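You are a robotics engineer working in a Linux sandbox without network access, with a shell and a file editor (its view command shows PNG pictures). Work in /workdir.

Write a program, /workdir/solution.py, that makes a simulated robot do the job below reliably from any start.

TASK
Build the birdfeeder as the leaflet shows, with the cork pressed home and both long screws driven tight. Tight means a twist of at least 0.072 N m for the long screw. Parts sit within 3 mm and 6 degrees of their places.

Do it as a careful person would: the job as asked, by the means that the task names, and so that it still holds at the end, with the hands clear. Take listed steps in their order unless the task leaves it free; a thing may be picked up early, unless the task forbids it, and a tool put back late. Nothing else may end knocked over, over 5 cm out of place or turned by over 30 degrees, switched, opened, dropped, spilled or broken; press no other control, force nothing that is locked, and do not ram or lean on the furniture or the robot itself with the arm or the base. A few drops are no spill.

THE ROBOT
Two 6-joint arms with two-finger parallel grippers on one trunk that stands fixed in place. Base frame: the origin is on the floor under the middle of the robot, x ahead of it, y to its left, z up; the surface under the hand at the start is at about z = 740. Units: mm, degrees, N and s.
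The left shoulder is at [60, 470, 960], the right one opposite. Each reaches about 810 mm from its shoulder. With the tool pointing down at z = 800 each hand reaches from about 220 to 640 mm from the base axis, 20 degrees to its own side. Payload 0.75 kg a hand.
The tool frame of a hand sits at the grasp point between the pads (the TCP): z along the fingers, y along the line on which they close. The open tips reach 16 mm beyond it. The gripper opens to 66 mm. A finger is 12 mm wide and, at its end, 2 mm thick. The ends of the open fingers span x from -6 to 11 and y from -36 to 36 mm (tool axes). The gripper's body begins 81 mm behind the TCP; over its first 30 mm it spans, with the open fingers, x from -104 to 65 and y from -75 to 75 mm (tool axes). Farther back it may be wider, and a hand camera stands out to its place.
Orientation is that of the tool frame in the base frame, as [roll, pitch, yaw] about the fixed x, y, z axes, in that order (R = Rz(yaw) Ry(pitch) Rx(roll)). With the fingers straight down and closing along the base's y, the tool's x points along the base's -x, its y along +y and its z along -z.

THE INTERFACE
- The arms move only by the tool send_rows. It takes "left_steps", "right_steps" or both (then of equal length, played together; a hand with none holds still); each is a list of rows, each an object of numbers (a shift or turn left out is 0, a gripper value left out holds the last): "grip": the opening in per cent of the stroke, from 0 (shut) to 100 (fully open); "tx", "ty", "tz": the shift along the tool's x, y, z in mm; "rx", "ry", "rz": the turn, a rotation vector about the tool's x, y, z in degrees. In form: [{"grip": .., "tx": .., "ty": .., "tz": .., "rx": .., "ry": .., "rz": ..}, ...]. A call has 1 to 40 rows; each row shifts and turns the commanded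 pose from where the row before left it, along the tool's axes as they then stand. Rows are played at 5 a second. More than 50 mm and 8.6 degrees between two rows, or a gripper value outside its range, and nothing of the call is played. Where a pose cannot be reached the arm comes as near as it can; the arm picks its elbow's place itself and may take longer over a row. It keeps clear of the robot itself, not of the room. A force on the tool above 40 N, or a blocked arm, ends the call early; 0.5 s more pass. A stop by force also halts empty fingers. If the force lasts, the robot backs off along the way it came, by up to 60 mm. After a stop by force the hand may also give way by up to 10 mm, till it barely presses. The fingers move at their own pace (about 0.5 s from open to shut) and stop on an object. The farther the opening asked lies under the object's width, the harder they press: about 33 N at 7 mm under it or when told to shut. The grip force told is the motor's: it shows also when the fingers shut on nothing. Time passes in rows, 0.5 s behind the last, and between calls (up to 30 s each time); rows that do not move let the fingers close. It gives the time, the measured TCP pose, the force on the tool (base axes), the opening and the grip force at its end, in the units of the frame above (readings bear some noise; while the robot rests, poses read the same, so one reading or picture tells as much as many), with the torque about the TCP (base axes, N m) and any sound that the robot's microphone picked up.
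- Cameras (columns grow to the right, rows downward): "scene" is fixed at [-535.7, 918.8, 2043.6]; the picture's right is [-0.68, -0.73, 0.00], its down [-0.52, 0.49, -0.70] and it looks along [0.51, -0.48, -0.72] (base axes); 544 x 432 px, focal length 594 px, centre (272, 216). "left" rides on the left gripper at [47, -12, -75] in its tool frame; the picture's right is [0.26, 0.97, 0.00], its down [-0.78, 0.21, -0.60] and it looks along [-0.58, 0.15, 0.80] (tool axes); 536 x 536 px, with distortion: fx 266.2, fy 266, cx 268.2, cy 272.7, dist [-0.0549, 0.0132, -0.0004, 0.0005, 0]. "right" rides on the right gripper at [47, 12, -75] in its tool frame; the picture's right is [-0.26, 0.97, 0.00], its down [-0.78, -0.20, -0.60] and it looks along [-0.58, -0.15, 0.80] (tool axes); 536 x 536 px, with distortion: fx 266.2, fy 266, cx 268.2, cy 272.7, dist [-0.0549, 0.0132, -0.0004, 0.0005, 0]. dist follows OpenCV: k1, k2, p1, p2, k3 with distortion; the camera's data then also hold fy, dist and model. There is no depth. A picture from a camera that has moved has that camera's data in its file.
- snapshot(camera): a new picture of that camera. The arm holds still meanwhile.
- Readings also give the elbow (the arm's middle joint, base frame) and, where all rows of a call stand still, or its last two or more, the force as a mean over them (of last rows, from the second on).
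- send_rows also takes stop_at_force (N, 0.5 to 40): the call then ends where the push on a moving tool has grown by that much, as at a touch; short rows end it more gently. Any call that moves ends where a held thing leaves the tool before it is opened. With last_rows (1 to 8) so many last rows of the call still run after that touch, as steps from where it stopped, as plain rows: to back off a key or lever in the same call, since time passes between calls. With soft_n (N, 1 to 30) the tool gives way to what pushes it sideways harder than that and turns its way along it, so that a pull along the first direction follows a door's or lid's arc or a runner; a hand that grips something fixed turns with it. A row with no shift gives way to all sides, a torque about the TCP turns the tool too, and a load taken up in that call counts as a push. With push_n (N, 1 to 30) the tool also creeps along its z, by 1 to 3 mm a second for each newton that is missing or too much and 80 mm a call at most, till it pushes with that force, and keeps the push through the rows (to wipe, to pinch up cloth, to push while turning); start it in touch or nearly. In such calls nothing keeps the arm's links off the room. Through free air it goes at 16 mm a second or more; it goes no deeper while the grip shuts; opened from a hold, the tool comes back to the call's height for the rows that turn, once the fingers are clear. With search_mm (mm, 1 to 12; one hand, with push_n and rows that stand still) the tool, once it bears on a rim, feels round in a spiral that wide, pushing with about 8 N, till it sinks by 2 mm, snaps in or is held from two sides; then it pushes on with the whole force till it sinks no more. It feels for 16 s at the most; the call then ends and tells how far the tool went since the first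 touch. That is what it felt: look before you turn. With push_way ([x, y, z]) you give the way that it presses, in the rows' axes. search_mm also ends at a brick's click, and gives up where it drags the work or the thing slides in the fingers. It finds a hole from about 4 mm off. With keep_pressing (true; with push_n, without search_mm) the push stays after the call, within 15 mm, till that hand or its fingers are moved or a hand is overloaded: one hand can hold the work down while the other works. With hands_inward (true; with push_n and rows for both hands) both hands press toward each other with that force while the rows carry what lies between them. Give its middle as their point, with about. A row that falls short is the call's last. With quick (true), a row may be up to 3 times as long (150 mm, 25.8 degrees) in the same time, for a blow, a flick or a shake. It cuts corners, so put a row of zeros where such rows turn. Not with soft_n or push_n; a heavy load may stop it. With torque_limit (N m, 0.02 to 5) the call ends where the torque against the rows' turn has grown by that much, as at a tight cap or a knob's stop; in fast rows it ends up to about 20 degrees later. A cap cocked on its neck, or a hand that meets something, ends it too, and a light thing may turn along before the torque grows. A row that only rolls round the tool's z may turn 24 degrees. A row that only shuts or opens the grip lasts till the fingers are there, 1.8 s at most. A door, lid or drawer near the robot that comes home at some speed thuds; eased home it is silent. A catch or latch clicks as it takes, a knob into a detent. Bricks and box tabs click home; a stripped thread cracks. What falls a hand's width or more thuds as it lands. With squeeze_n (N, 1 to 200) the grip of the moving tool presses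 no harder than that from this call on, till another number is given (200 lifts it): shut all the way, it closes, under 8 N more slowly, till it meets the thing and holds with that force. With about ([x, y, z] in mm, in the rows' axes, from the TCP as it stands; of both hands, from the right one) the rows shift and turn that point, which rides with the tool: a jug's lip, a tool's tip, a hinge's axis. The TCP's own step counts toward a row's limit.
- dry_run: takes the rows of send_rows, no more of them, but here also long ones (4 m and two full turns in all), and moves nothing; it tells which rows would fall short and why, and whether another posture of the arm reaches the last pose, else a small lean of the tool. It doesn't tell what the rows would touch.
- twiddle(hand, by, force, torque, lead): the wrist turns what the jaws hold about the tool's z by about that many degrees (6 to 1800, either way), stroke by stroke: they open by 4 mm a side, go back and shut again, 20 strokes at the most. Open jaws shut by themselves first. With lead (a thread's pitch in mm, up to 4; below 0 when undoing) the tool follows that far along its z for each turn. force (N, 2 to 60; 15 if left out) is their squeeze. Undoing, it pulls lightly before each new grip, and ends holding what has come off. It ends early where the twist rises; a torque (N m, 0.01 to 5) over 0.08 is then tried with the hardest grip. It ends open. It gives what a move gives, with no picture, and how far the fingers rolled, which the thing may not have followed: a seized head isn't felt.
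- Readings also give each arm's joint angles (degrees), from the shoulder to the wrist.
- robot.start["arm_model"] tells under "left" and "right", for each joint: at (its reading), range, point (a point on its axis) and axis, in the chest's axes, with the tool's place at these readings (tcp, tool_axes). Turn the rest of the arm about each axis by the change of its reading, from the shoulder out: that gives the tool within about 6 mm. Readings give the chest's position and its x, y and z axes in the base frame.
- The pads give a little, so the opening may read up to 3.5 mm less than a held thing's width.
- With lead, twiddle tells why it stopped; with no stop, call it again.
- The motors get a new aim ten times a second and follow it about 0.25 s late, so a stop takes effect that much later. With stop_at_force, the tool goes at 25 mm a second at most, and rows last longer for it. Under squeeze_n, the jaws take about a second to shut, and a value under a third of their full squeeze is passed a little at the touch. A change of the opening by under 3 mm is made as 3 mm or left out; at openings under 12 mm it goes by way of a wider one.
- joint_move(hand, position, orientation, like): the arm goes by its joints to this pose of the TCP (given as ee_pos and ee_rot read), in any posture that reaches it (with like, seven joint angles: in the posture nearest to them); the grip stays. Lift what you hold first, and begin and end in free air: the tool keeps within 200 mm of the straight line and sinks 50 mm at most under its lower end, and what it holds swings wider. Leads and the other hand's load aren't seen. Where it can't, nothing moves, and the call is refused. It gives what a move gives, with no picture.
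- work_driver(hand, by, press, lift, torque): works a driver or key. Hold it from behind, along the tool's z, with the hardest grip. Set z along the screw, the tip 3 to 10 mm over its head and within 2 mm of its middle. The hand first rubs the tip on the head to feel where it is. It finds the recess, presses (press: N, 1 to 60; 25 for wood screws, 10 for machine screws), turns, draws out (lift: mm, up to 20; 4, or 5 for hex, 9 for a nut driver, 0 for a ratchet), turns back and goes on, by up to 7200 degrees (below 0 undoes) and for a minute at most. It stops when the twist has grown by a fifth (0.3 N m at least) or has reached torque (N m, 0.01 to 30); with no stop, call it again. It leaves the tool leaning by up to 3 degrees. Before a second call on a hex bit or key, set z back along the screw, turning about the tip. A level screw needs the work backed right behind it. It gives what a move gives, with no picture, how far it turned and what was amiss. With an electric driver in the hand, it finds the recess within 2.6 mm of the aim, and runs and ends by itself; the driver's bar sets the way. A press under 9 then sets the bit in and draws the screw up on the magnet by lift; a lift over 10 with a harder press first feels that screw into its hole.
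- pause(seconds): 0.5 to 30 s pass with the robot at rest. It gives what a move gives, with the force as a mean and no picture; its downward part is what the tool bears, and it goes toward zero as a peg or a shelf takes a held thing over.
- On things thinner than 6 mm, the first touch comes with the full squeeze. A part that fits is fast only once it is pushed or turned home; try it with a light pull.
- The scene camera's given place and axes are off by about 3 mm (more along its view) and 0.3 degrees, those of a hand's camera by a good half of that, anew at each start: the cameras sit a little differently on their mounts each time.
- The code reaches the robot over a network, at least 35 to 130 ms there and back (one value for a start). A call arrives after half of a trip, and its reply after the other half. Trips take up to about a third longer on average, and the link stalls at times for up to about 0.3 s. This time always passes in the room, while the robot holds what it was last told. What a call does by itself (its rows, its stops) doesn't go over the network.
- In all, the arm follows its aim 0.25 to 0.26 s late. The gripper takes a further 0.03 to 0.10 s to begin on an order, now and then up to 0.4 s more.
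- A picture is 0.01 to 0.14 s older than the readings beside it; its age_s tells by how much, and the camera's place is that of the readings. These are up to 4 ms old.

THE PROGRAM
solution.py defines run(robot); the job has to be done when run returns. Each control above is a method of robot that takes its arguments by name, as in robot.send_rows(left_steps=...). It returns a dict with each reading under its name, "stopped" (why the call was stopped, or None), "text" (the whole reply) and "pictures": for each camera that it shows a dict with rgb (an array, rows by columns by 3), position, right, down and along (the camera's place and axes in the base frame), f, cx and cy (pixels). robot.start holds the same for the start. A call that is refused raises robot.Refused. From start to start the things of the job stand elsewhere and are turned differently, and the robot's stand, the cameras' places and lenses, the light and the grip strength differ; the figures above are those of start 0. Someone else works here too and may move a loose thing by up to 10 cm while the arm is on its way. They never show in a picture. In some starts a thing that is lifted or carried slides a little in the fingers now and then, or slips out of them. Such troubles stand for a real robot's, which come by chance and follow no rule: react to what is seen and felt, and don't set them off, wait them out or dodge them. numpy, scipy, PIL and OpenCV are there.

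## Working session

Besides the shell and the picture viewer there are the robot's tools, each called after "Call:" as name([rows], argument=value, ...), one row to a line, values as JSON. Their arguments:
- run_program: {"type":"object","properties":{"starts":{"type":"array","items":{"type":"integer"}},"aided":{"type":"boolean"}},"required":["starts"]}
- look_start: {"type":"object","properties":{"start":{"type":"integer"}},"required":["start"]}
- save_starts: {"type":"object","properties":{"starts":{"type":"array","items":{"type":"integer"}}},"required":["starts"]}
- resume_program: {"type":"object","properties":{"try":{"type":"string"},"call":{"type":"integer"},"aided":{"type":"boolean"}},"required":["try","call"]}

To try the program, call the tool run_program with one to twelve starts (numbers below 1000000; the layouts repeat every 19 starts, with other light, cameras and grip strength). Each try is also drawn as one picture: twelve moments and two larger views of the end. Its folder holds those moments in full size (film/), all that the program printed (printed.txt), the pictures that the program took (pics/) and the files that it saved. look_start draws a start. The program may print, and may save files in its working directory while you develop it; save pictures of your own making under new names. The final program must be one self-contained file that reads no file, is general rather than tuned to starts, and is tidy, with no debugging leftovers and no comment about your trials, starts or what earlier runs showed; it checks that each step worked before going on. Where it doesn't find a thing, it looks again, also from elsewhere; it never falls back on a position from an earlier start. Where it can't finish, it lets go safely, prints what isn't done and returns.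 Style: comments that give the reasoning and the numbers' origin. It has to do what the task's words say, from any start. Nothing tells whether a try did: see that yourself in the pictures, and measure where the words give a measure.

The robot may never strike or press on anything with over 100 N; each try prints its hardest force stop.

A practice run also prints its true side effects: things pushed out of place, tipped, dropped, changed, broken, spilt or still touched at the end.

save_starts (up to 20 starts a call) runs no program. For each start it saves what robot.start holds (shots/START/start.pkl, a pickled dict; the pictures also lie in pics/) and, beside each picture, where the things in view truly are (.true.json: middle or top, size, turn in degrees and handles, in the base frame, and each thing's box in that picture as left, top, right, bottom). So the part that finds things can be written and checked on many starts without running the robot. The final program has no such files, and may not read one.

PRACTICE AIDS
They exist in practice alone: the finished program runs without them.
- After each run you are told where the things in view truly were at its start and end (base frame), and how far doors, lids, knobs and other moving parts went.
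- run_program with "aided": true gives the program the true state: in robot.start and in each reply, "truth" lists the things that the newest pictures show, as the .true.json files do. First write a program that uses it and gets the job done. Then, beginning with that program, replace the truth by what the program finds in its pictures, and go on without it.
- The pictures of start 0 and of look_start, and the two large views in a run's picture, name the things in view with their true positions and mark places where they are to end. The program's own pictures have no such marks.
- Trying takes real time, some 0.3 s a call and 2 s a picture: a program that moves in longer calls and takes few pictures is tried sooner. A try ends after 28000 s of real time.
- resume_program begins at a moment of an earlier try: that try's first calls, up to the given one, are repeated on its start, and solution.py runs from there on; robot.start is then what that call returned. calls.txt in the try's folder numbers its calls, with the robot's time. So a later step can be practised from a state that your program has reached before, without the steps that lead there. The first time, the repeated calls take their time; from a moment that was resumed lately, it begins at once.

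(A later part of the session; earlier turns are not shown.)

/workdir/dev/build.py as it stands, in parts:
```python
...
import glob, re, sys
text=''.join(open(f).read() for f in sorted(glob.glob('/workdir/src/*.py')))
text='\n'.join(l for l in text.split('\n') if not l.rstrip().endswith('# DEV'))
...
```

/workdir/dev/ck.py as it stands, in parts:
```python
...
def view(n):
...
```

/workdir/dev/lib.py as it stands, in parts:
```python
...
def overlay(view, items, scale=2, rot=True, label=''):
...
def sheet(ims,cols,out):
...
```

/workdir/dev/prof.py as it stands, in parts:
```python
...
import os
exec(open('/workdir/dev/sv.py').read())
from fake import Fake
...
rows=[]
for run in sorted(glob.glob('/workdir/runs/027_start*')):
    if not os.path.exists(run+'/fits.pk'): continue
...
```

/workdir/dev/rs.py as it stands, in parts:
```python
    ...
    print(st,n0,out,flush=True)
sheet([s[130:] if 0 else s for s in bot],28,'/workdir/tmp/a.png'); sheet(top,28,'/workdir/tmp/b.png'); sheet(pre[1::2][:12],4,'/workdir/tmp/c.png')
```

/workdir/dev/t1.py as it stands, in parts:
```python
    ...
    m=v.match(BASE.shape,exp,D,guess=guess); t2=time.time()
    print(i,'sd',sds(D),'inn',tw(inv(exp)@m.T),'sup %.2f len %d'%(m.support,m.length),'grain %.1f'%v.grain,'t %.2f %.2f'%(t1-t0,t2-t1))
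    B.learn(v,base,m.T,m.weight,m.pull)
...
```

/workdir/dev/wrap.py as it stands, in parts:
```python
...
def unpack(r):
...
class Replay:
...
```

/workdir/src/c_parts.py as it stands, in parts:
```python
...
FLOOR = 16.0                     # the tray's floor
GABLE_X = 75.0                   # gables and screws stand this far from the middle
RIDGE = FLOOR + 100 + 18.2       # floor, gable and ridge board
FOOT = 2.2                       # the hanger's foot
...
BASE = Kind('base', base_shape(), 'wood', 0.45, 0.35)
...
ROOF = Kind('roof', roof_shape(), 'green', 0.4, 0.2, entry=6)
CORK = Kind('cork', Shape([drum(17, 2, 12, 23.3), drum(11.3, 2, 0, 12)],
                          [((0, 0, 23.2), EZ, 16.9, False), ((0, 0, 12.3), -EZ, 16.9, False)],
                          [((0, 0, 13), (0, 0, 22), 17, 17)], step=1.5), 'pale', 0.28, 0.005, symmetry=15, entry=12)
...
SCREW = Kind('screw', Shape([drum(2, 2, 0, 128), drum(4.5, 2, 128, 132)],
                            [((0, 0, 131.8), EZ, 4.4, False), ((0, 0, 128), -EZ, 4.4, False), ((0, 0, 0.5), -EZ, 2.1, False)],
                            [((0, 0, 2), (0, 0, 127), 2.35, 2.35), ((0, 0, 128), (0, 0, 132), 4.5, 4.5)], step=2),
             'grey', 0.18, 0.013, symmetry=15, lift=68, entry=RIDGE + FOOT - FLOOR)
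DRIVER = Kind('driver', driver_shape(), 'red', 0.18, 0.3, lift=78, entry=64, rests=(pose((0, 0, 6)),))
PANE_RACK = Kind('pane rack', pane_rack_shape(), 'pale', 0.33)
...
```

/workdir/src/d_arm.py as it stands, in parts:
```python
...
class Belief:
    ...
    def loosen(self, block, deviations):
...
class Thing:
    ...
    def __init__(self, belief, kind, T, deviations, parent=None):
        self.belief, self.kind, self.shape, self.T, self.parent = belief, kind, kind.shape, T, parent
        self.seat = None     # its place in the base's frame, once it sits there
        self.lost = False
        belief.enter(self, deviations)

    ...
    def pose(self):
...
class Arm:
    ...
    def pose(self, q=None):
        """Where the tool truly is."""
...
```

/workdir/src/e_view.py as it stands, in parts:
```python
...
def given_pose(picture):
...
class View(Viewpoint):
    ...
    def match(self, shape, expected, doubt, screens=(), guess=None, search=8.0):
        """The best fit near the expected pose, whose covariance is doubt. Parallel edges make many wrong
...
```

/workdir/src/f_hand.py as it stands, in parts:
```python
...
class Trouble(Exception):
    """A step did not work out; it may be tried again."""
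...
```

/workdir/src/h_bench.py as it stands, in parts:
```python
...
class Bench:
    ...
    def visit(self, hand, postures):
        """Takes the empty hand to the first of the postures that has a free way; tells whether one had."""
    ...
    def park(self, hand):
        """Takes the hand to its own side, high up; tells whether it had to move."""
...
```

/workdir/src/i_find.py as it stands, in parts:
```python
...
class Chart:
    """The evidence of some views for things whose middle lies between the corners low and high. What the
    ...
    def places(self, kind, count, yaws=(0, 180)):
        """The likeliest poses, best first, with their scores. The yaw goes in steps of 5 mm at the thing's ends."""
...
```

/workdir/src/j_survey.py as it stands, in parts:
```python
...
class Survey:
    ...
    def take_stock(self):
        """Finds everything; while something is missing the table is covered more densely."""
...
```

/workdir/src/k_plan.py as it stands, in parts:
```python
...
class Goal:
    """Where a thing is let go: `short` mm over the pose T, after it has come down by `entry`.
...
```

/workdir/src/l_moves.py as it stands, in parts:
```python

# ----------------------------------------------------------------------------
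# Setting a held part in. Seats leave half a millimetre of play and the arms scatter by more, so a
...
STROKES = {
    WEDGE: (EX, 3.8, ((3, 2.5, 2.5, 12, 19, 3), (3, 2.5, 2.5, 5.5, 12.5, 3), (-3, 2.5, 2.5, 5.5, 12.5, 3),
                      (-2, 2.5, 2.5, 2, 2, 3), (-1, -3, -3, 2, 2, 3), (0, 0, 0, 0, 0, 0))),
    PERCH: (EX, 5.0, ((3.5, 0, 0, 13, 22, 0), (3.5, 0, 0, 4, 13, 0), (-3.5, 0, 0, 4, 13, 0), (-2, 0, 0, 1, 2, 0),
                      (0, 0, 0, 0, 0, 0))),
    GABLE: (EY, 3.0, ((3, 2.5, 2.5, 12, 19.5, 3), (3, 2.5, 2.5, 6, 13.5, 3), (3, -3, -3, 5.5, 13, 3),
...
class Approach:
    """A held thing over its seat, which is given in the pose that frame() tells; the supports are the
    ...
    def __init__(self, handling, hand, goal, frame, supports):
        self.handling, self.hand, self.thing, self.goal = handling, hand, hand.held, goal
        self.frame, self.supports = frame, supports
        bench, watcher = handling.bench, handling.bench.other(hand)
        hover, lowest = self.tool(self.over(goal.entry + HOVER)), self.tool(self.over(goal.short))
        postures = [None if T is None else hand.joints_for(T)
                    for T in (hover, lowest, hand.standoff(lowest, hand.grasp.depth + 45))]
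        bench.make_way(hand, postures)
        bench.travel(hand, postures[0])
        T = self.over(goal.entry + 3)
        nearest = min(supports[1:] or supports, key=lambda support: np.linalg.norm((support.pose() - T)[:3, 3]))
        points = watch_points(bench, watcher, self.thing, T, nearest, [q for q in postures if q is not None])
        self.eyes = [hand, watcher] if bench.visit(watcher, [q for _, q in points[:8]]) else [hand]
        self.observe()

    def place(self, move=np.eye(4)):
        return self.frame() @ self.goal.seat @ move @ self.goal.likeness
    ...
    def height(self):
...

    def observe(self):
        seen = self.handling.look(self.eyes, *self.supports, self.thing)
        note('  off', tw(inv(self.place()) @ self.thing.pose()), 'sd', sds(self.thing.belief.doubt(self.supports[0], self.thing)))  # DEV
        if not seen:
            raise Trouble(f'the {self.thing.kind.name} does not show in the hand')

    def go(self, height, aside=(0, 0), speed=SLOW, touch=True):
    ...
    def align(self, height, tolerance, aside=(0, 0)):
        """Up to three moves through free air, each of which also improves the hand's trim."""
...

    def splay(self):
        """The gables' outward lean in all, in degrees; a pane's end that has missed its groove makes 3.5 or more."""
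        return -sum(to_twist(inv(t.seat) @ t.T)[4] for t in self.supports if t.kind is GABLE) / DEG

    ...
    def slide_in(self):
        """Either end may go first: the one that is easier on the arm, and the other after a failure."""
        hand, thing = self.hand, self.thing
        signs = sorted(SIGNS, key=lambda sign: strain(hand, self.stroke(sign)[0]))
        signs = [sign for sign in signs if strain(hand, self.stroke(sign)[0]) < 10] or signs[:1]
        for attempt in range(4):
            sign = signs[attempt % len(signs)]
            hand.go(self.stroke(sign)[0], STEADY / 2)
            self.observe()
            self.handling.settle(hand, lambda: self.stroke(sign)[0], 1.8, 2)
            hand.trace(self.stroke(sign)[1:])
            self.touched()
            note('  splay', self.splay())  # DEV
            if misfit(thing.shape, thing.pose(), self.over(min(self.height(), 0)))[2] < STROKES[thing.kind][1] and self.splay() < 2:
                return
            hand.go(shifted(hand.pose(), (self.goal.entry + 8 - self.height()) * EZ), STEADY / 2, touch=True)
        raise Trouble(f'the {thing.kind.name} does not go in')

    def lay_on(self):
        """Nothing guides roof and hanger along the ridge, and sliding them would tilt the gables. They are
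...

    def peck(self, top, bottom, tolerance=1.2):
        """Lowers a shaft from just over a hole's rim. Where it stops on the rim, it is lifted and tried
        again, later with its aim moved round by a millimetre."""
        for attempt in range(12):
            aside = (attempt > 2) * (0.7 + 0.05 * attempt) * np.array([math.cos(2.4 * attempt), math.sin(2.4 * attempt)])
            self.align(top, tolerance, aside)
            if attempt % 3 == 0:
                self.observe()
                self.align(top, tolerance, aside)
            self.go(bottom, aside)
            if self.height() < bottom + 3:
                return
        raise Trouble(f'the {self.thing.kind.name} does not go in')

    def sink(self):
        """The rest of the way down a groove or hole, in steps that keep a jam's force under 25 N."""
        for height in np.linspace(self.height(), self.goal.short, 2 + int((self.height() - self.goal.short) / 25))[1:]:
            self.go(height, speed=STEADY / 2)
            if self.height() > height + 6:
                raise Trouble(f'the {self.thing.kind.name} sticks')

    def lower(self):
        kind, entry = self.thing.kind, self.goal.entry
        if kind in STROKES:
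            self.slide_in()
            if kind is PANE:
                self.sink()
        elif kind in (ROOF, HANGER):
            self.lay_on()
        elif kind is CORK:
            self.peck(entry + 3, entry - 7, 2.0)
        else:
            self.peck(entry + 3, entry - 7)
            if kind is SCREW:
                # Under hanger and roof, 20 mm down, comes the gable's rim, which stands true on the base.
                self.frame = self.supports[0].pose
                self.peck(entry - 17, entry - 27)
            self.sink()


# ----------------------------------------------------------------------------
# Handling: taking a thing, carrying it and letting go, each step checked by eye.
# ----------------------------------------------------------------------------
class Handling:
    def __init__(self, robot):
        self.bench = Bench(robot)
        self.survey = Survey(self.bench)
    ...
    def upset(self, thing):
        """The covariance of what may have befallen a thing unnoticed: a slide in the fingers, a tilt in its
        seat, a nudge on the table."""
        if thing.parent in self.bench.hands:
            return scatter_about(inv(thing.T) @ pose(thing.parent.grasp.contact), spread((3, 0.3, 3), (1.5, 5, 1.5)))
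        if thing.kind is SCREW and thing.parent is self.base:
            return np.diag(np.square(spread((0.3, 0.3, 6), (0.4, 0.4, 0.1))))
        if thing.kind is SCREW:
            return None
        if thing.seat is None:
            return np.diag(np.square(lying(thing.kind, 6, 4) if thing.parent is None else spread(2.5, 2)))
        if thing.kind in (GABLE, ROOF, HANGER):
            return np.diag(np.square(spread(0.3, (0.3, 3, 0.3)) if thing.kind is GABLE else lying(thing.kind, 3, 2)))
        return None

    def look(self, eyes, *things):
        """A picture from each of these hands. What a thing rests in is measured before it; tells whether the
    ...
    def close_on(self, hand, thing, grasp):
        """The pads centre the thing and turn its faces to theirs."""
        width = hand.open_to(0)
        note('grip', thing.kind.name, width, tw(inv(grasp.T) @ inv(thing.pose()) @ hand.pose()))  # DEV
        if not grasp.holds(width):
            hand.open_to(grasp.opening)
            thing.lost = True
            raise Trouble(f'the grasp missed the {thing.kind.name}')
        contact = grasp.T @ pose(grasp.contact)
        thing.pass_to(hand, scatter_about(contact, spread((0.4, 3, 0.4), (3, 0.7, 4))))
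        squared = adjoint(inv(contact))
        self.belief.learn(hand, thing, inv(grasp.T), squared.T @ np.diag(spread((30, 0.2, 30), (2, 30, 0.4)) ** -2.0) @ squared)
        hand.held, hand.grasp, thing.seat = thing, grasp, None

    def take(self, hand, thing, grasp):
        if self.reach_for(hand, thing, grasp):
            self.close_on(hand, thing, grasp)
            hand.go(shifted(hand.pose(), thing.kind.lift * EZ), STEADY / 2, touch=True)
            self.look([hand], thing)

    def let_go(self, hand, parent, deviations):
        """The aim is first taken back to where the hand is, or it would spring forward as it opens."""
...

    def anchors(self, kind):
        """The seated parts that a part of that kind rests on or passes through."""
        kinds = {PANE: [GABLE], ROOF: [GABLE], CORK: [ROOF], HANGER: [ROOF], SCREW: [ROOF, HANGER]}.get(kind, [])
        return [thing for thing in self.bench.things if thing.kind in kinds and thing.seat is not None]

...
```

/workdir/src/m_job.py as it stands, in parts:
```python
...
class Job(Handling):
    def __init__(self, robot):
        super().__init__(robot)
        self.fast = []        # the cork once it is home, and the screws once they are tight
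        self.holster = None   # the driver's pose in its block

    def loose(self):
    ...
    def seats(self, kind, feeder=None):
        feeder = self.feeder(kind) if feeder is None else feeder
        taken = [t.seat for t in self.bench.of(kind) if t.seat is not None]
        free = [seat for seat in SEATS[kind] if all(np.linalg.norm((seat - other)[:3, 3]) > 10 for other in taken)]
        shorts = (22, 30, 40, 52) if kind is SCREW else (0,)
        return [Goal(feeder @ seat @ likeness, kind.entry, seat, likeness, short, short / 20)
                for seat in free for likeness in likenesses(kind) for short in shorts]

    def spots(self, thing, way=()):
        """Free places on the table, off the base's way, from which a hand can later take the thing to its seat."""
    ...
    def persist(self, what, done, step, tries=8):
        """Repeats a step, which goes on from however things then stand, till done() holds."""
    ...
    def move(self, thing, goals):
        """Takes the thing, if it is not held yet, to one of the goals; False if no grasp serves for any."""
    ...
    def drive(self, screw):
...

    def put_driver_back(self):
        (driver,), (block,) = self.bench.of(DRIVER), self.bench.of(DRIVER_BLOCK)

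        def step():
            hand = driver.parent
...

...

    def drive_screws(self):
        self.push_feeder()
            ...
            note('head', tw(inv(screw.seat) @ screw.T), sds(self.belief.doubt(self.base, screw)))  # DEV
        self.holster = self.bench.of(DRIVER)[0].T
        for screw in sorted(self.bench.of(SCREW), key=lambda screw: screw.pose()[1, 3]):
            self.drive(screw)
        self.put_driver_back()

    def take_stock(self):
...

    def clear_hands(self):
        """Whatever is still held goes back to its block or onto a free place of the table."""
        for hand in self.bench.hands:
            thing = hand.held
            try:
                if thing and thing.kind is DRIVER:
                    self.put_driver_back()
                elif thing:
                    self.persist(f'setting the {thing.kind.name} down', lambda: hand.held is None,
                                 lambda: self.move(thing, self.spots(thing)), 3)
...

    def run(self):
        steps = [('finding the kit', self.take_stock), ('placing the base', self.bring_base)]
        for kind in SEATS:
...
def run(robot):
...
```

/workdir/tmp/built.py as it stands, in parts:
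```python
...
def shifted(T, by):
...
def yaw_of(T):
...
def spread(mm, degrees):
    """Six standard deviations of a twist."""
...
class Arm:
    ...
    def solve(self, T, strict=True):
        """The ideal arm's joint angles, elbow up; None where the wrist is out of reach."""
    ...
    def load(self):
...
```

```bash
cd /workdir; mkdir -p bak; cp -r src bak/src_027; cat > dev/ed.py <<'E'
"edits are kept in memory and written at exit only if all of them applied"
import atexit, sys
_F={}
def _get(p):
    p='/workdir/src/'+p+('' if p.endswith('.py') else '.py')
    if p not in _F: _F[p]=open(p).read()
    return p,_F[p]
def sub(p,*pairs):
    p,s=_get(p)
    for a,b in pairs:
        assert s.count(a)==1,(p,s.count(a),a)
        s=s.replace(a,b)
    _F[p]=s
def between(p,a,b,new):
    p,s=_get(p); i=s.index(a); j=s.index(b,i) if b else len(s); _F[p]=s[:i]+new+s[j:]
def _write():
    if not hasattr(sys,'last_value'):
        for p,s in _F.items(): open(p,'w').write(s)
atexit.register(_write)
E
cat > tmp/e.py <<'E'
exec(open('dev/ed.py').read())
sub('d_arm.py',("""        self.lost = False
        belief.enter""","""        self.home = None     # the rack or block that it was taken from, and its pose in that
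        self.lost = False
        belief.enter"""))
sub('l_moves.py',
("""        self.eyes = [hand, watcher] if bench.visit(watcher, [q for _, q in points[:8]]) else [hand]
""","""        self.eyes = [hand, watcher] if bench.visit(watcher, [q for _, q in points[:8]]) else [hand]
        if self.thing.kind is SCREW:
            self.eyes.reverse()  # its own hand's camera looks along the way that it swings
"""),
("""    def observe(self):
        seen =""","""    def observe(self):
        if self.thing.kind is SCREW:
            # A newton on its tip turns it between the pads, so what was known of it counts for little.
            self.thing.belief.loosen(self.thing.block, self.handling.upset(self.thing))
        seen ="""),
("""            hand.go(shifted(hand.pose(), (self.goal.entry + 8 - self.height()) * EZ), STEADY / 2, touch=True)
        raise""","""            self.lift_out()
        raise"""),
("""    def splay(self):""","""    def lift_out(self):
        if self.height() < self.goal.entry + 5:
            self.hand.go(shifted(self.hand.pose(), (self.goal.entry + 8 - self.height()) * EZ), STEADY / 2, touch=True)

    def splay(self):"""),
("""        if thing.kind is SCREW:
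            return None
""","""        if thing.kind is SCREW:
            return None  # the block is fixed and holds it straight
"""),
("""        contact = grasp.T @ pose(grasp.contact)
""","""        contact = grasp.T @ pose(grasp.contact)
        if thing.parent and thing.parent.kind not in (BASE, ROOF):
            thing.home = thing.parent, thing.T
"""),
("""            hand.go(shifted(hand.pose(), thing.kind.lift * EZ), STEADY / 2, touch=True)
            self.look([hand], thing)
""","""            hand.go(shifted(hand.pose(), thing.kind.lift * EZ), STEADY / 2, touch=True)
            if thing.kind is not SCREW:
                self.look([hand], thing)
"""),
("""    def anchors(self, kind):""","""    def put_back(self, hand):
        \"\"\"Stands the held thing in the rack or block that it came from.\"\"\"
        holder, T = hand.held.home
        Approach(self, hand, Goal(holder.pose() @ T, 2 * holder.shape.half[2] - T[2, 3], T), holder.pose, [holder]).lower()
        self.let_go(hand, holder, spread(0.6, 0.5))

    def anchors(self, kind):"""))
between('l_moves.py',"    def peck(self","    def sink(self",'''    def peck(self, rim, depths=(5, 11), tolerance=1.2):
        """Lowers a shaft from just over a hole's rim, a short way first: pressed on the rim, the arm springs
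        aside. Where it stops, it is lifted and measured again, and later aimed a millimetre off, all round."""
        for attempt in range(8):
            aside = (attempt > 2) * np.array([math.cos(2.4 * attempt), math.sin(2.4 * attempt)])
            self.align(rim + 3, 2.5 * tolerance, aside)
            self.observe()
            self.align(rim + 3, tolerance, aside)
            for depth in depths:
                self.go(rim - depth, aside)
                if self.height() > rim - depth + 3.2:
                    break
            else:
                return
        raise Trouble(f'the {self.thing.kind.name} does not go in')

''')
between('l_moves.py',"    def lower(self)","# ---------",'''    def lower(self):
        """If it fails, the thing is drawn straight out again, so that no later move drags the work along."""
        kind, entry = self.thing.kind, self.goal.entry
        try:
            if self.supports[0].kind is not BASE:
                self.peck(entry)
            elif kind in STROKES:
                self.slide_in()
            elif kind is CORK:
                self.peck(entry, (7,), 2.0)
            elif kind is SCREW:
                self.peck(entry)
                # Under hanger and roof comes the gable's rim, which stands true on the base.
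                self.frame = self.supports[0].pose
                self.peck(GABLE_HEIGHT)
            else:
                self.lay_on()
            if entry > 10:
                self.sink()
        except Trouble:
            self.lift_out()
            raise


''')
sub('c_parts.py',("RIDGE = FLOOR + 100 + 18.2       # floor, gable and ridge board","GABLE_HEIGHT = 100.0\nRIDGE = FLOOR + GABLE_HEIGHT + 18.2   # the top of the roof's ridge board"),
("""'red', 0.18, 0.3, lift=78, entry=64, rests""","""'red', 0.18, 0.3, lift=78, rests"""))
sub('m_job.py',("""        shorts = (22, 30, 40, 52) if kind is SCREW else (0,)
        return [Goal(feeder @ seat @ likeness, kind.entry, seat, likeness, short, short / 20)
                for seat in free for likeness in likenesses(kind) for short in shorts]""",
"""        # A screw slides the last part of its way by itself: lower down, the fingers would meet the hanger.
        short = 58 if kind is SCREW else 0
        return [Goal(feeder @ seat @ likeness, kind.entry, seat, likeness, short) for seat in free for likeness in likenesses(kind)]"""),
("""        self.holster = None   # the driver's pose in its block
""",""),
("""        self.holster = self.bench.of(DRIVER)[0].T
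""",""),
("""            self.drive(screw)
        self.put_driver_back()
""","""            self.drive(screw)
        self.put_away(self.bench.right)
"""))
between('m_job.py',"    def put_driver_back","    def drive_screws",'''    def put_away(self, hand):
        """What the hand holds goes back where it came from, or onto a free place of the table."""
        thing = hand.held
        if thing:
            step = functools.partial(self.put_back, hand) if thing.home else lambda: self.move(thing, self.spots(thing))
            self.persist(f'putting the {thing.kind.name} away', lambda: hand.held is None, step, 4)

''')
between('m_job.py',"    def clear_hands","    def run(self)",'''    def clear_hands(self):
        for hand in self.bench.hands:
            try:
                self.put_away(hand)
                self.bench.park(hand)
            except Trouble as trouble:
                print(f'Not clear: {trouble}')

''')
E
python tmp/e.py;  cat runs/027_start38/printed.txt | head; ls runs/027_start38; cat src/i_find.py
```

```text
Stopped: the left camera did not find the base. Not done: finding the kit, placing the base, fitting the wedge, fitting the perch, fitting the gable, fitting the pane, fitting the roof, fitting the cork, pressing the cork, fitting the hanger, fitting the screw, driving the screws.
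calls 22 sim 61 real 58 cpu 9 MB 237
calls.txt
film
film.png
fits.pk
log.pk
notes.txt
pics
printed.txt
solution.py


# ----------------------------------------------------------------------------
# Finding things. Edges and colours of several views are laid on level planes over the table: at a
# thing's own height the views agree. Its pattern is then slid and turned over these planes.
# ----------------------------------------------------------------------------
CELL, STOREY = 3.0, 4.0   # mm between the cells, and between the planes


@functools.lru_cache(None)
def pattern(kind, rest):
    """In a resting pose: points of the level edges seen from above with their tangents, points inside the
    thing, and points around it."""
    shape, T, random = kind.shape, kind.rests[rest], np.random.default_rng(0)
    eye = apply(inv(T), (0, 0, 5000))
    rows = shape.edges(eye)
    rows = rows[~shape.hides(eye, rows[:, :3] + unit(eye) + 0.2 * (rows[:, 6:9] + rows[:, 9:12]))]
    points, tangents = apply(T, rows[:, :3]), rows[:, 3:6] @ T[:3, :3].T
    level = random.permutation(np.flatnonzero(np.abs(tangents[:, 2]) < 0.5))[:110]
    cloud = shape.middle + (shape.half + 12) * random.uniform(-1, 1, (40000, 3))
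    placed = apply(T, cloud)
    placed[:, 2] = np.rint(placed[:, 2] / (2 * STOREY)) * 2 * STOREY
    depth = np.where(placed[:, 2] > 0, shape.distance(apply(inv(T), placed)), np.inf)
    return points[level], tangents[level], placed[depth < -1.2][:30], placed[(depth > 7) & (depth < 12)][:30]


class Chart:
    """The evidence of some views for things whose middle lies between the corners low and high. What the
    known solids cover counts as unseen, so that nothing is found twice."""

    def __init__(self, views, low, high, known=(), reach=125.0, blur=2.0):
        self.views, self.blur, self.rim = views, blur, int(reach / CELL)
        self.low = np.array(low, float)
        self.size = 4 * ((np.array(high) - self.low) // (4 * CELL)).astype(int) + 4
        self.corner, self.extent = self.low - self.rim * CELL, self.size + 2 * self.rim
        self.cameras, self.free, self.memory, rows = [view.pose() for view in views], [], {}, []
        for view, T in zip(views, self.cameras):
            blocked = view.blocked.copy()
            for shape, at in known:
                for prism in shape.prisms:
                    points = apply(inv(T) @ at, prism.corners)
                    if points[:, 2].max() > 10:
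                        view.cover(blocked, points)
            self.free.append(1 - blocked)
            pixel, ray, onward, clear = view.edgels
            ray, onward = ray @ T[:3, :3].T, onward @ T[:3, :3].T
            use = (ray[:, 2] < -0.25) & (blocked[pixel] == 0)
            run = ray[use, :2] / -ray[use, 2:]
            step = onward[use, :2] / -onward[use, 2:] - run
            angle, length = 2 * np.arctan2(step[:, 1], step[:, 0]), np.linalg.norm(step, axis=1) * clear[use]
            rows.append(np.float32(np.c_[np.tile(T[:3, 3], (len(run), 1)), run, length * np.cos(angle), length * np.sin(angle)]))
        self.edgels = np.vstack(rows)

    @staticmethod
    def trust(drop, run):
        """The weight of a sight that runs so far sideways for each millimetre that it drops."""
        return (drop > 20) * np.minimum(330 / np.maximum(drop, 20), 1.2) ** 2 / (1 + (run ** 2).sum(1)) ** 1.5

    def lay_out(self, images, z):
        """The weighted sum of an image for each view over a plane. Every fourth cell is projected."""
        if ('sights', z) not in self.memory:
            coarse = -(-self.extent // 4)
            grid = self.corner + CELL * (4 * np.stack(np.indices(coarse), -1).reshape(-1, 2) + 1.5)
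            self.memory['sights', z] = sights = []
            for view, T in zip(self.views, self.cameras):
                drop, points = T[2, 3] - TABLE - z, apply(inv(T), np.c_[grid, np.full(len(grid), TABLE + z)])
                weight = self.trust(drop, (grid - T[:2, 3]) / max(drop, 20)) * (points[:, 2] > 10)
                sights.append([part.astype(np.float32).reshape(*coarse, -1) for part in (view.lens.project(points), weight)])
        total = 0
        for image, free, sight in zip(images, self.free, self.memory['sights', z]):
            pixels, weight = (cv2.resize(part, None, fx=4, fy=4) for part in sight)
            total = total + weight * cv2.remap(np.float32(image * free), pixels, None, cv2.INTER_LINEAR)
        return total[:self.extent[0], :self.extent[1]]

    def plane(self, name, z):
        """'seen': the sum of the views' weights. 'edges': two planes, for the cosine and the sine of twice
        an edge's heading, in which clutter cancels. Any other name: the share of that colour."""
        if (name, z) in self.memory:
            return self.memory[name, z]
        if name == 'seen':
            plane = self.lay_out([1] * len(self.views), z) + 0.12
        elif name == 'edges':
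            eye, run, drop = self.edgels[:, :2], self.edgels[:, 3:5], self.edgels[:, 2] - TABLE - z
            cell = np.rint((eye + run * drop[:, None] - self.corner) / CELL).astype(int)
            inside = ((cell >= 0) & (cell < self.extent)).all(1)
            weight = (self.trust(drop, run) * drop)[inside] * 2.5 * self.blur / CELL ** 2
            sums = [np.bincount(cell[inside] @ (self.extent[1], 1), weight * part, self.extent.prod())
                    for part in self.edgels[inside, 5:].T]
            plane = np.array([cv2.GaussianBlur(part.reshape(self.extent), (0, 0), self.blur / CELL) for part in sums])
            plane /= self.plane('seen', 2 * STOREY * round(z / (2 * STOREY)))
            plane = (plane / np.sqrt(0.3 + (plane ** 2).sum(0))).astype(np.float32)
        else:
            plane = self.lay_out([view.colours[name] for view in self.views], z) / 255 / self.plane('seen', z)
        self.memory[name, z] = plane
        return plane

    def scores(self, kind, rest, yaw):
        def add(total, plane, point, share):
            i, j = np.clip(np.rint(point[:2] / CELL).astype(int), -self.rim, self.rim) + self.rim
            cv2.scaleAdd(plane[i:i + self.size[0], j:j + self.size[1]], share, total, total)

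        points, tangents, inside, around = (p @ turn(EZ, yaw).T for p in pattern(kind, rest))
        edge, colour = np.zeros((2, *self.size), np.float32)
        for point, tangent in zip(points, tangents):
            angle = 2 * math.atan2(tangent[1], tangent[0])
            for plane, share in zip(self.plane('edges', STOREY * round(point[2] / STOREY)), (math.cos(angle), math.sin(angle))):
                add(edge, plane, point, share / len(points))
        for cloud, share in ((inside, 1), (around, -0.5)):
            for point in cloud:
                add(colour, self.plane(kind.colour, point[2]), point, share / len(cloud))
        return np.maximum(edge, 0) * np.maximum(colour, 0)

    def places(self, kind, count, yaws=(0, 180)):
        """The likeliest poses, best first, with their scores. The yaw goes in steps of 5 mm at the thing's ends."""
        yaws = np.arange(yaws[0], min(yaws[0] + kind.symmetry, yaws[1]), min(15, 300 / kind.shape.half[:2].max()))
        tries = list(itertools.product(range(len(kind.rests)), yaws))
        best, which = np.zeros(self.size, np.float32), np.zeros(self.size, int)
        for k, (rest, yaw) in enumerate(tries):
            score = self.scores(kind, rest, yaw)
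            which[score > best] = k
            best = np.maximum(best, score)
        peaks = np.argwhere((best == cv2.dilate(best, np.ones((9, 9)))) & (best > 0.005))
        found = []
        for peak in peaks[np.argsort(-best[tuple(peaks.T)])][:count]:
            rest, yaw = tries[which[tuple(peak)]]
            found.append((flat(*self.low + CELL * peak, TABLE, yaw) @ kind.rests[rest], best[tuple(peak)]))
        return found
```

```bash
cd /workdir; cat > dev/c38.py <<'E'
exec(open('/workdir/dev/sv.py').read())
r=Replay('/workdir/runs/'+sys.argv[1]); job=Job(r); S=job.survey; ims=[]
print([t for t in r.start.get('truth',[]) if 'base' in t['name']])
old=Survey.sight_base
def sb(self,view):
    centre, span = (np.array([460, 20]), 200) if self.base is None else (self.base.T[:2, 3], 110)
    it=[]
    for T, sc in Chart([view], centre - span, centre + span, blur=4).places(BASE, 2):
        guess, doubt = inv(view.pose()) @ T, np.diag(spread(20, 5) ** 2)
        m = view.match(BASE.shape, guess, doubt, search=12)
        print(r.n,T[:2,3],yaw_of(T),'%.2f'%sc,m and '%.2f %d'%(m.support,m.length),'grain %.1f'%view.grain)
        if m and not it: it.append((BASE.shape,m.T,(),(0,255,255)))
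    ims.append(overlay(view,it,1,label=str(r.n)))
    ok=old(self,view); print(ok); return ok
Survey.sight_base=sb
try: S.take_stock()
except BaseException as e: print(repr(e))
sheet(ims[:9],3,'/workdir/tmp/a.png')
E
python dev/c38.py 027_start38
```

```text
[{'name': 'feeder base', 'centre': [447.0, 30.0, 754.0], 'size': [220.0, 215.0, 28.0], 'yaw': -104.0, 'tilt': 0, 'foot_top_z': [740.0, 768.0]}]
5 [449.  27.] 79.09090909090908 0.40 0.59 1672 grain 2.4
5 [491.  18.] 79.09090909090908 0.15 0.59 1670 grain 2.4
True
7 [438.77  29.83] 76.36363636363636 0.29 0.51 1134 grain 1.9
7 [480.77  20.83] 79.09090909090908 0.12 0.51 1134 grain 1.9
False
9 [447.77  32.83] 79.09090909090908 0.27 0.49 985 grain 2.0
9 [489.77  29.83] 73.63636363636363 0.10 0.49 988 grain 2.0
False
11 [450.77  26.83] 79.09090909090908 0.32 0.56 1579 grain 1.9
11 [492.77  29.83] 81.81818181818181 0.12 0.28 672 grain 1.9
True
13 [442.8   26.24] 76.36363636363636 0.34 0.57 1354 grain 2.5
13 [481.8   11.24] 73.63636363636363 0.12 0.57 1354 grain 2.5
True
15 [442.67  28.37] 76.36363636363636 0.25 0.44 841 grain 2.2
15 [463.67 109.37] 155.45454545454544 0.05 0.16 328 grain 2.2
False
17 [442.67  25.37] 76.36363636363636 0.30 0.51 1135 grain 2.6
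17 [463.67 112.37] 155.45454545454544 0.05 0.13 335 grain 2.6
False
19 [442.67  28.37] 76.36363636363636 0.27 0.50 1010 grain 2.6
19 [436.67  88.37] 141.8181818181818 0.05 0.19 335 grain 2.6
False
21 [442.67  28.37] 76.36363636363636 0.21 0.47 791 grain 2.2
21 [463.67 100.37] 152.72727272727272 0.04 0.19 352 grain 2.2
False
Trouble('the left camera did not find the base')
```

View /workdir/tmp/a.png

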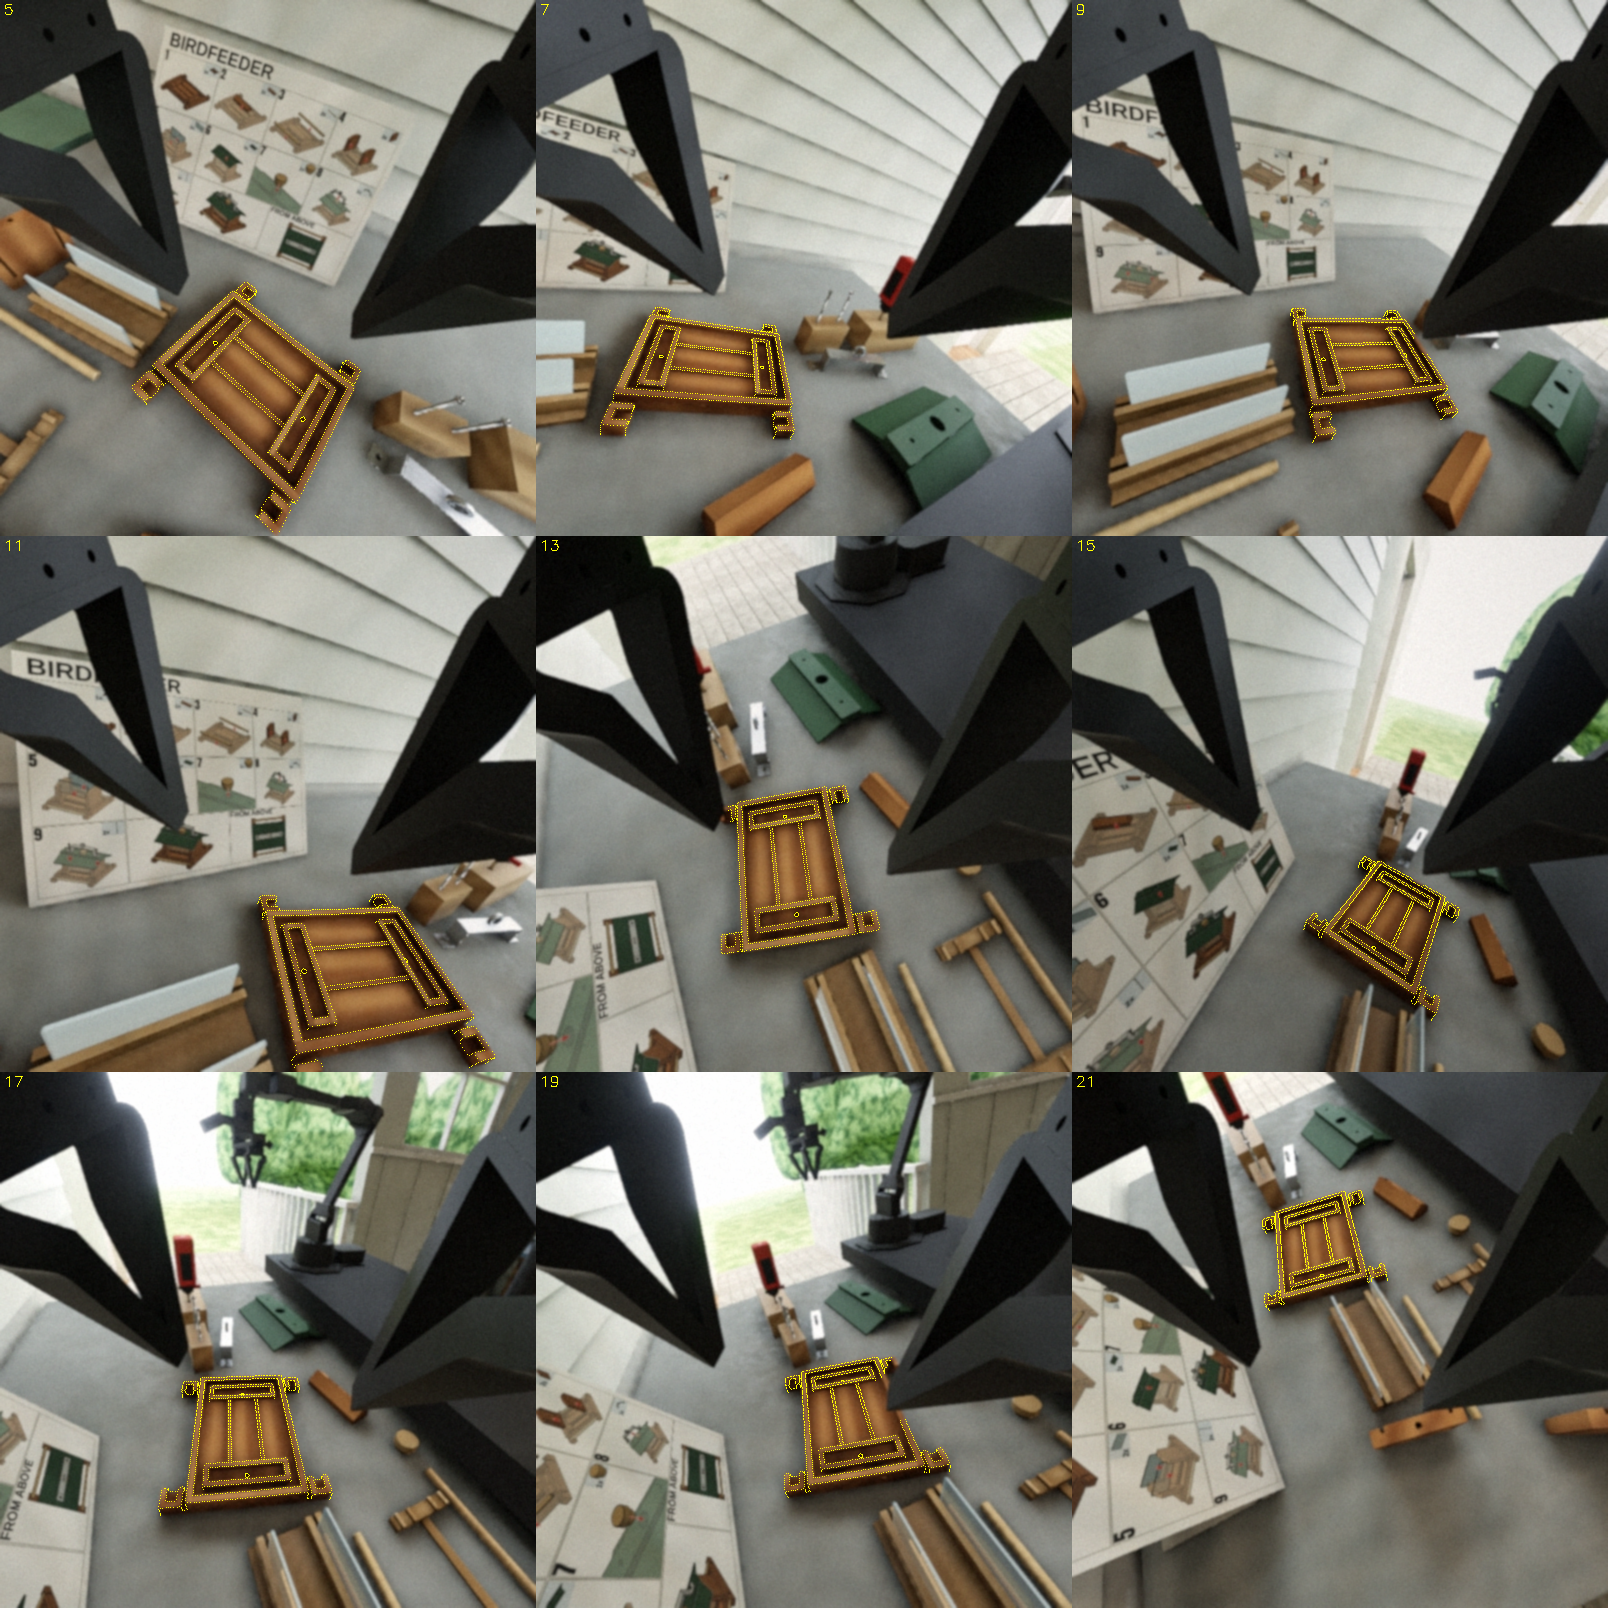

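```bash
cd /workdir; cat > dev/c39.py <<'E'
exec(open('/workdir/dev/sv.py').read())
seen=set()
for run in sorted(glob.glob('/workdir/runs/0[012]*_start*'))[::-1]:
    st=run.split('start')[-1]
    if st in seen or not os.path.exists(run+'/log.pk') or int(st)%2!=int(sys.argv[1]): continue
    L=[]
    with open(run+'/log.pk','rb') as f:
        try:
            for _ in range(45): L.append(pickle.load(f))
        except EOFError: pass
    if L[0][2]['t']>0 or len(L)<20: continue
    seen.add(st)
    class R: start=unpack(L[0][2])
    b=Bench(R); out={'left':[],'right':[]}; wrong=[]
    for l in L:
        if l[0]=='snapshot':
            (nm,p),=unpack(l[2])['pictures'].items(); h=getattr(b,nm)
            if len(out[nm])>=4: continue
            view=View(h,p,h.solve(given_pose(p)@inv(h.mount),strict=False),66); ms=[]
            for T,sc in Chart([view],np.array([460,20])-200,np.array([460,20])+200,blur=4).places(BASE,3):
                m=view.match(BASE.shape,inv(view.pose())@T,np.diag(spread(20,5)**2),search=12)
                if m: ms.append(m)
            if not ms: continue
            best=max(ms,key=lambda m:m.length); out[nm].append('%.2f'%best.support)
            wrong+=[m.support for m in ms if np.linalg.norm((m.T-best.T)[:3,3])>4 and m.length>400]
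    print(st,' '.join(out['left']),'|',' '.join(out['right']),'| wrong',np.sort(wrong)[-3:],flush=True)
E
(python dev/c39.py 0 > tmp/o0.txt 2>&1 &  python dev/c39.py 1 > tmp/o1.txt 2>&1; wait); cat tmp/o0.txt tmp/o1.txt
```

```text
48 0.67 0.65 0.67 0.66 | 0.58 0.60 0.59 0.56 | wrong [0.2  0.25 0.25]
44 0.77 0.78 0.76 0.75 | 0.73 0.75 0.75 0.73 | wrong [0.28 0.31 0.35]
42 0.66 0.59 0.61 0.66 | 0.71 0.71 0.70 0.70 | wrong [0.25 0.25 0.26]
38 0.59 0.51 0.49 0.56 |  | wrong [0.23 0.26 0.32]
20 0.71 0.69 0.71 0.69 | 0.67 0.66 0.67 0.69 | wrong [0.22 0.3 ]
28 0.74 0.68 0.73 0.66 | 0.77 0.76 0.75 0.73 | wrong [0.24 0.27 0.31]
26 0.70 0.67 0.68 0.65 | 0.70 0.70 0.73 0.69 | wrong [0.24 0.27 0.28]
24 0.72 0.76 0.75 0.73 | 0.72 0.69 0.73 0.68 | wrong [0.23 0.31]
22 0.66 0.61 0.63 0.58 | 0.69 0.73 0.69 0.67 | wrong [0.19 0.23 0.39]
51 0.74 0.71 0.73 0.71 | 0.74 0.76 0.78 0.72 | wrong [0.28]
49 0.73 0.71 0.76 0.74 | 0.72 0.75 0.77 0.76 | wrong [0.23 0.26 0.34]
45 0.74 0.72 0.73 0.74 | 0.73 0.79 0.68 0.76 | wrong [0.24 0.28 0.3 ]
43 0.75 0.77 0.76 0.74 | 0.69 0.61 0.63 0.66 | wrong [0.19 0.22]
41 0.73 0.62 0.73 0.64 | 0.69 0.72 0.67 0.66 | wrong [0.28 0.3 ]
39 0.76 0.75 0.76 0.73 | 0.74 0.73 0.78 0.74 | wrong []
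27 0.64 0.65 0.66 0.65 | 0.71 0.68 0.70 0.61 | wrong []
25 0.76 0.78 0.75 0.72 | 0.76 0.73 0.73 0.74 | wrong [0.28 0.3  0.35]
23 0.70 0.66 0.67 0.63 | 0.68 0.63 0.67 0.65 | wrong [0.21 0.27]
21 0.75 0.74 0.75 0.69 | 0.76 0.75 0.68 0.72 | wrong []
19 0.74 0.70 0.76 0.73 | 0.71 0.74 0.70 0.72 | wrong [0.25 0.27]
1  |  | wrong []
```

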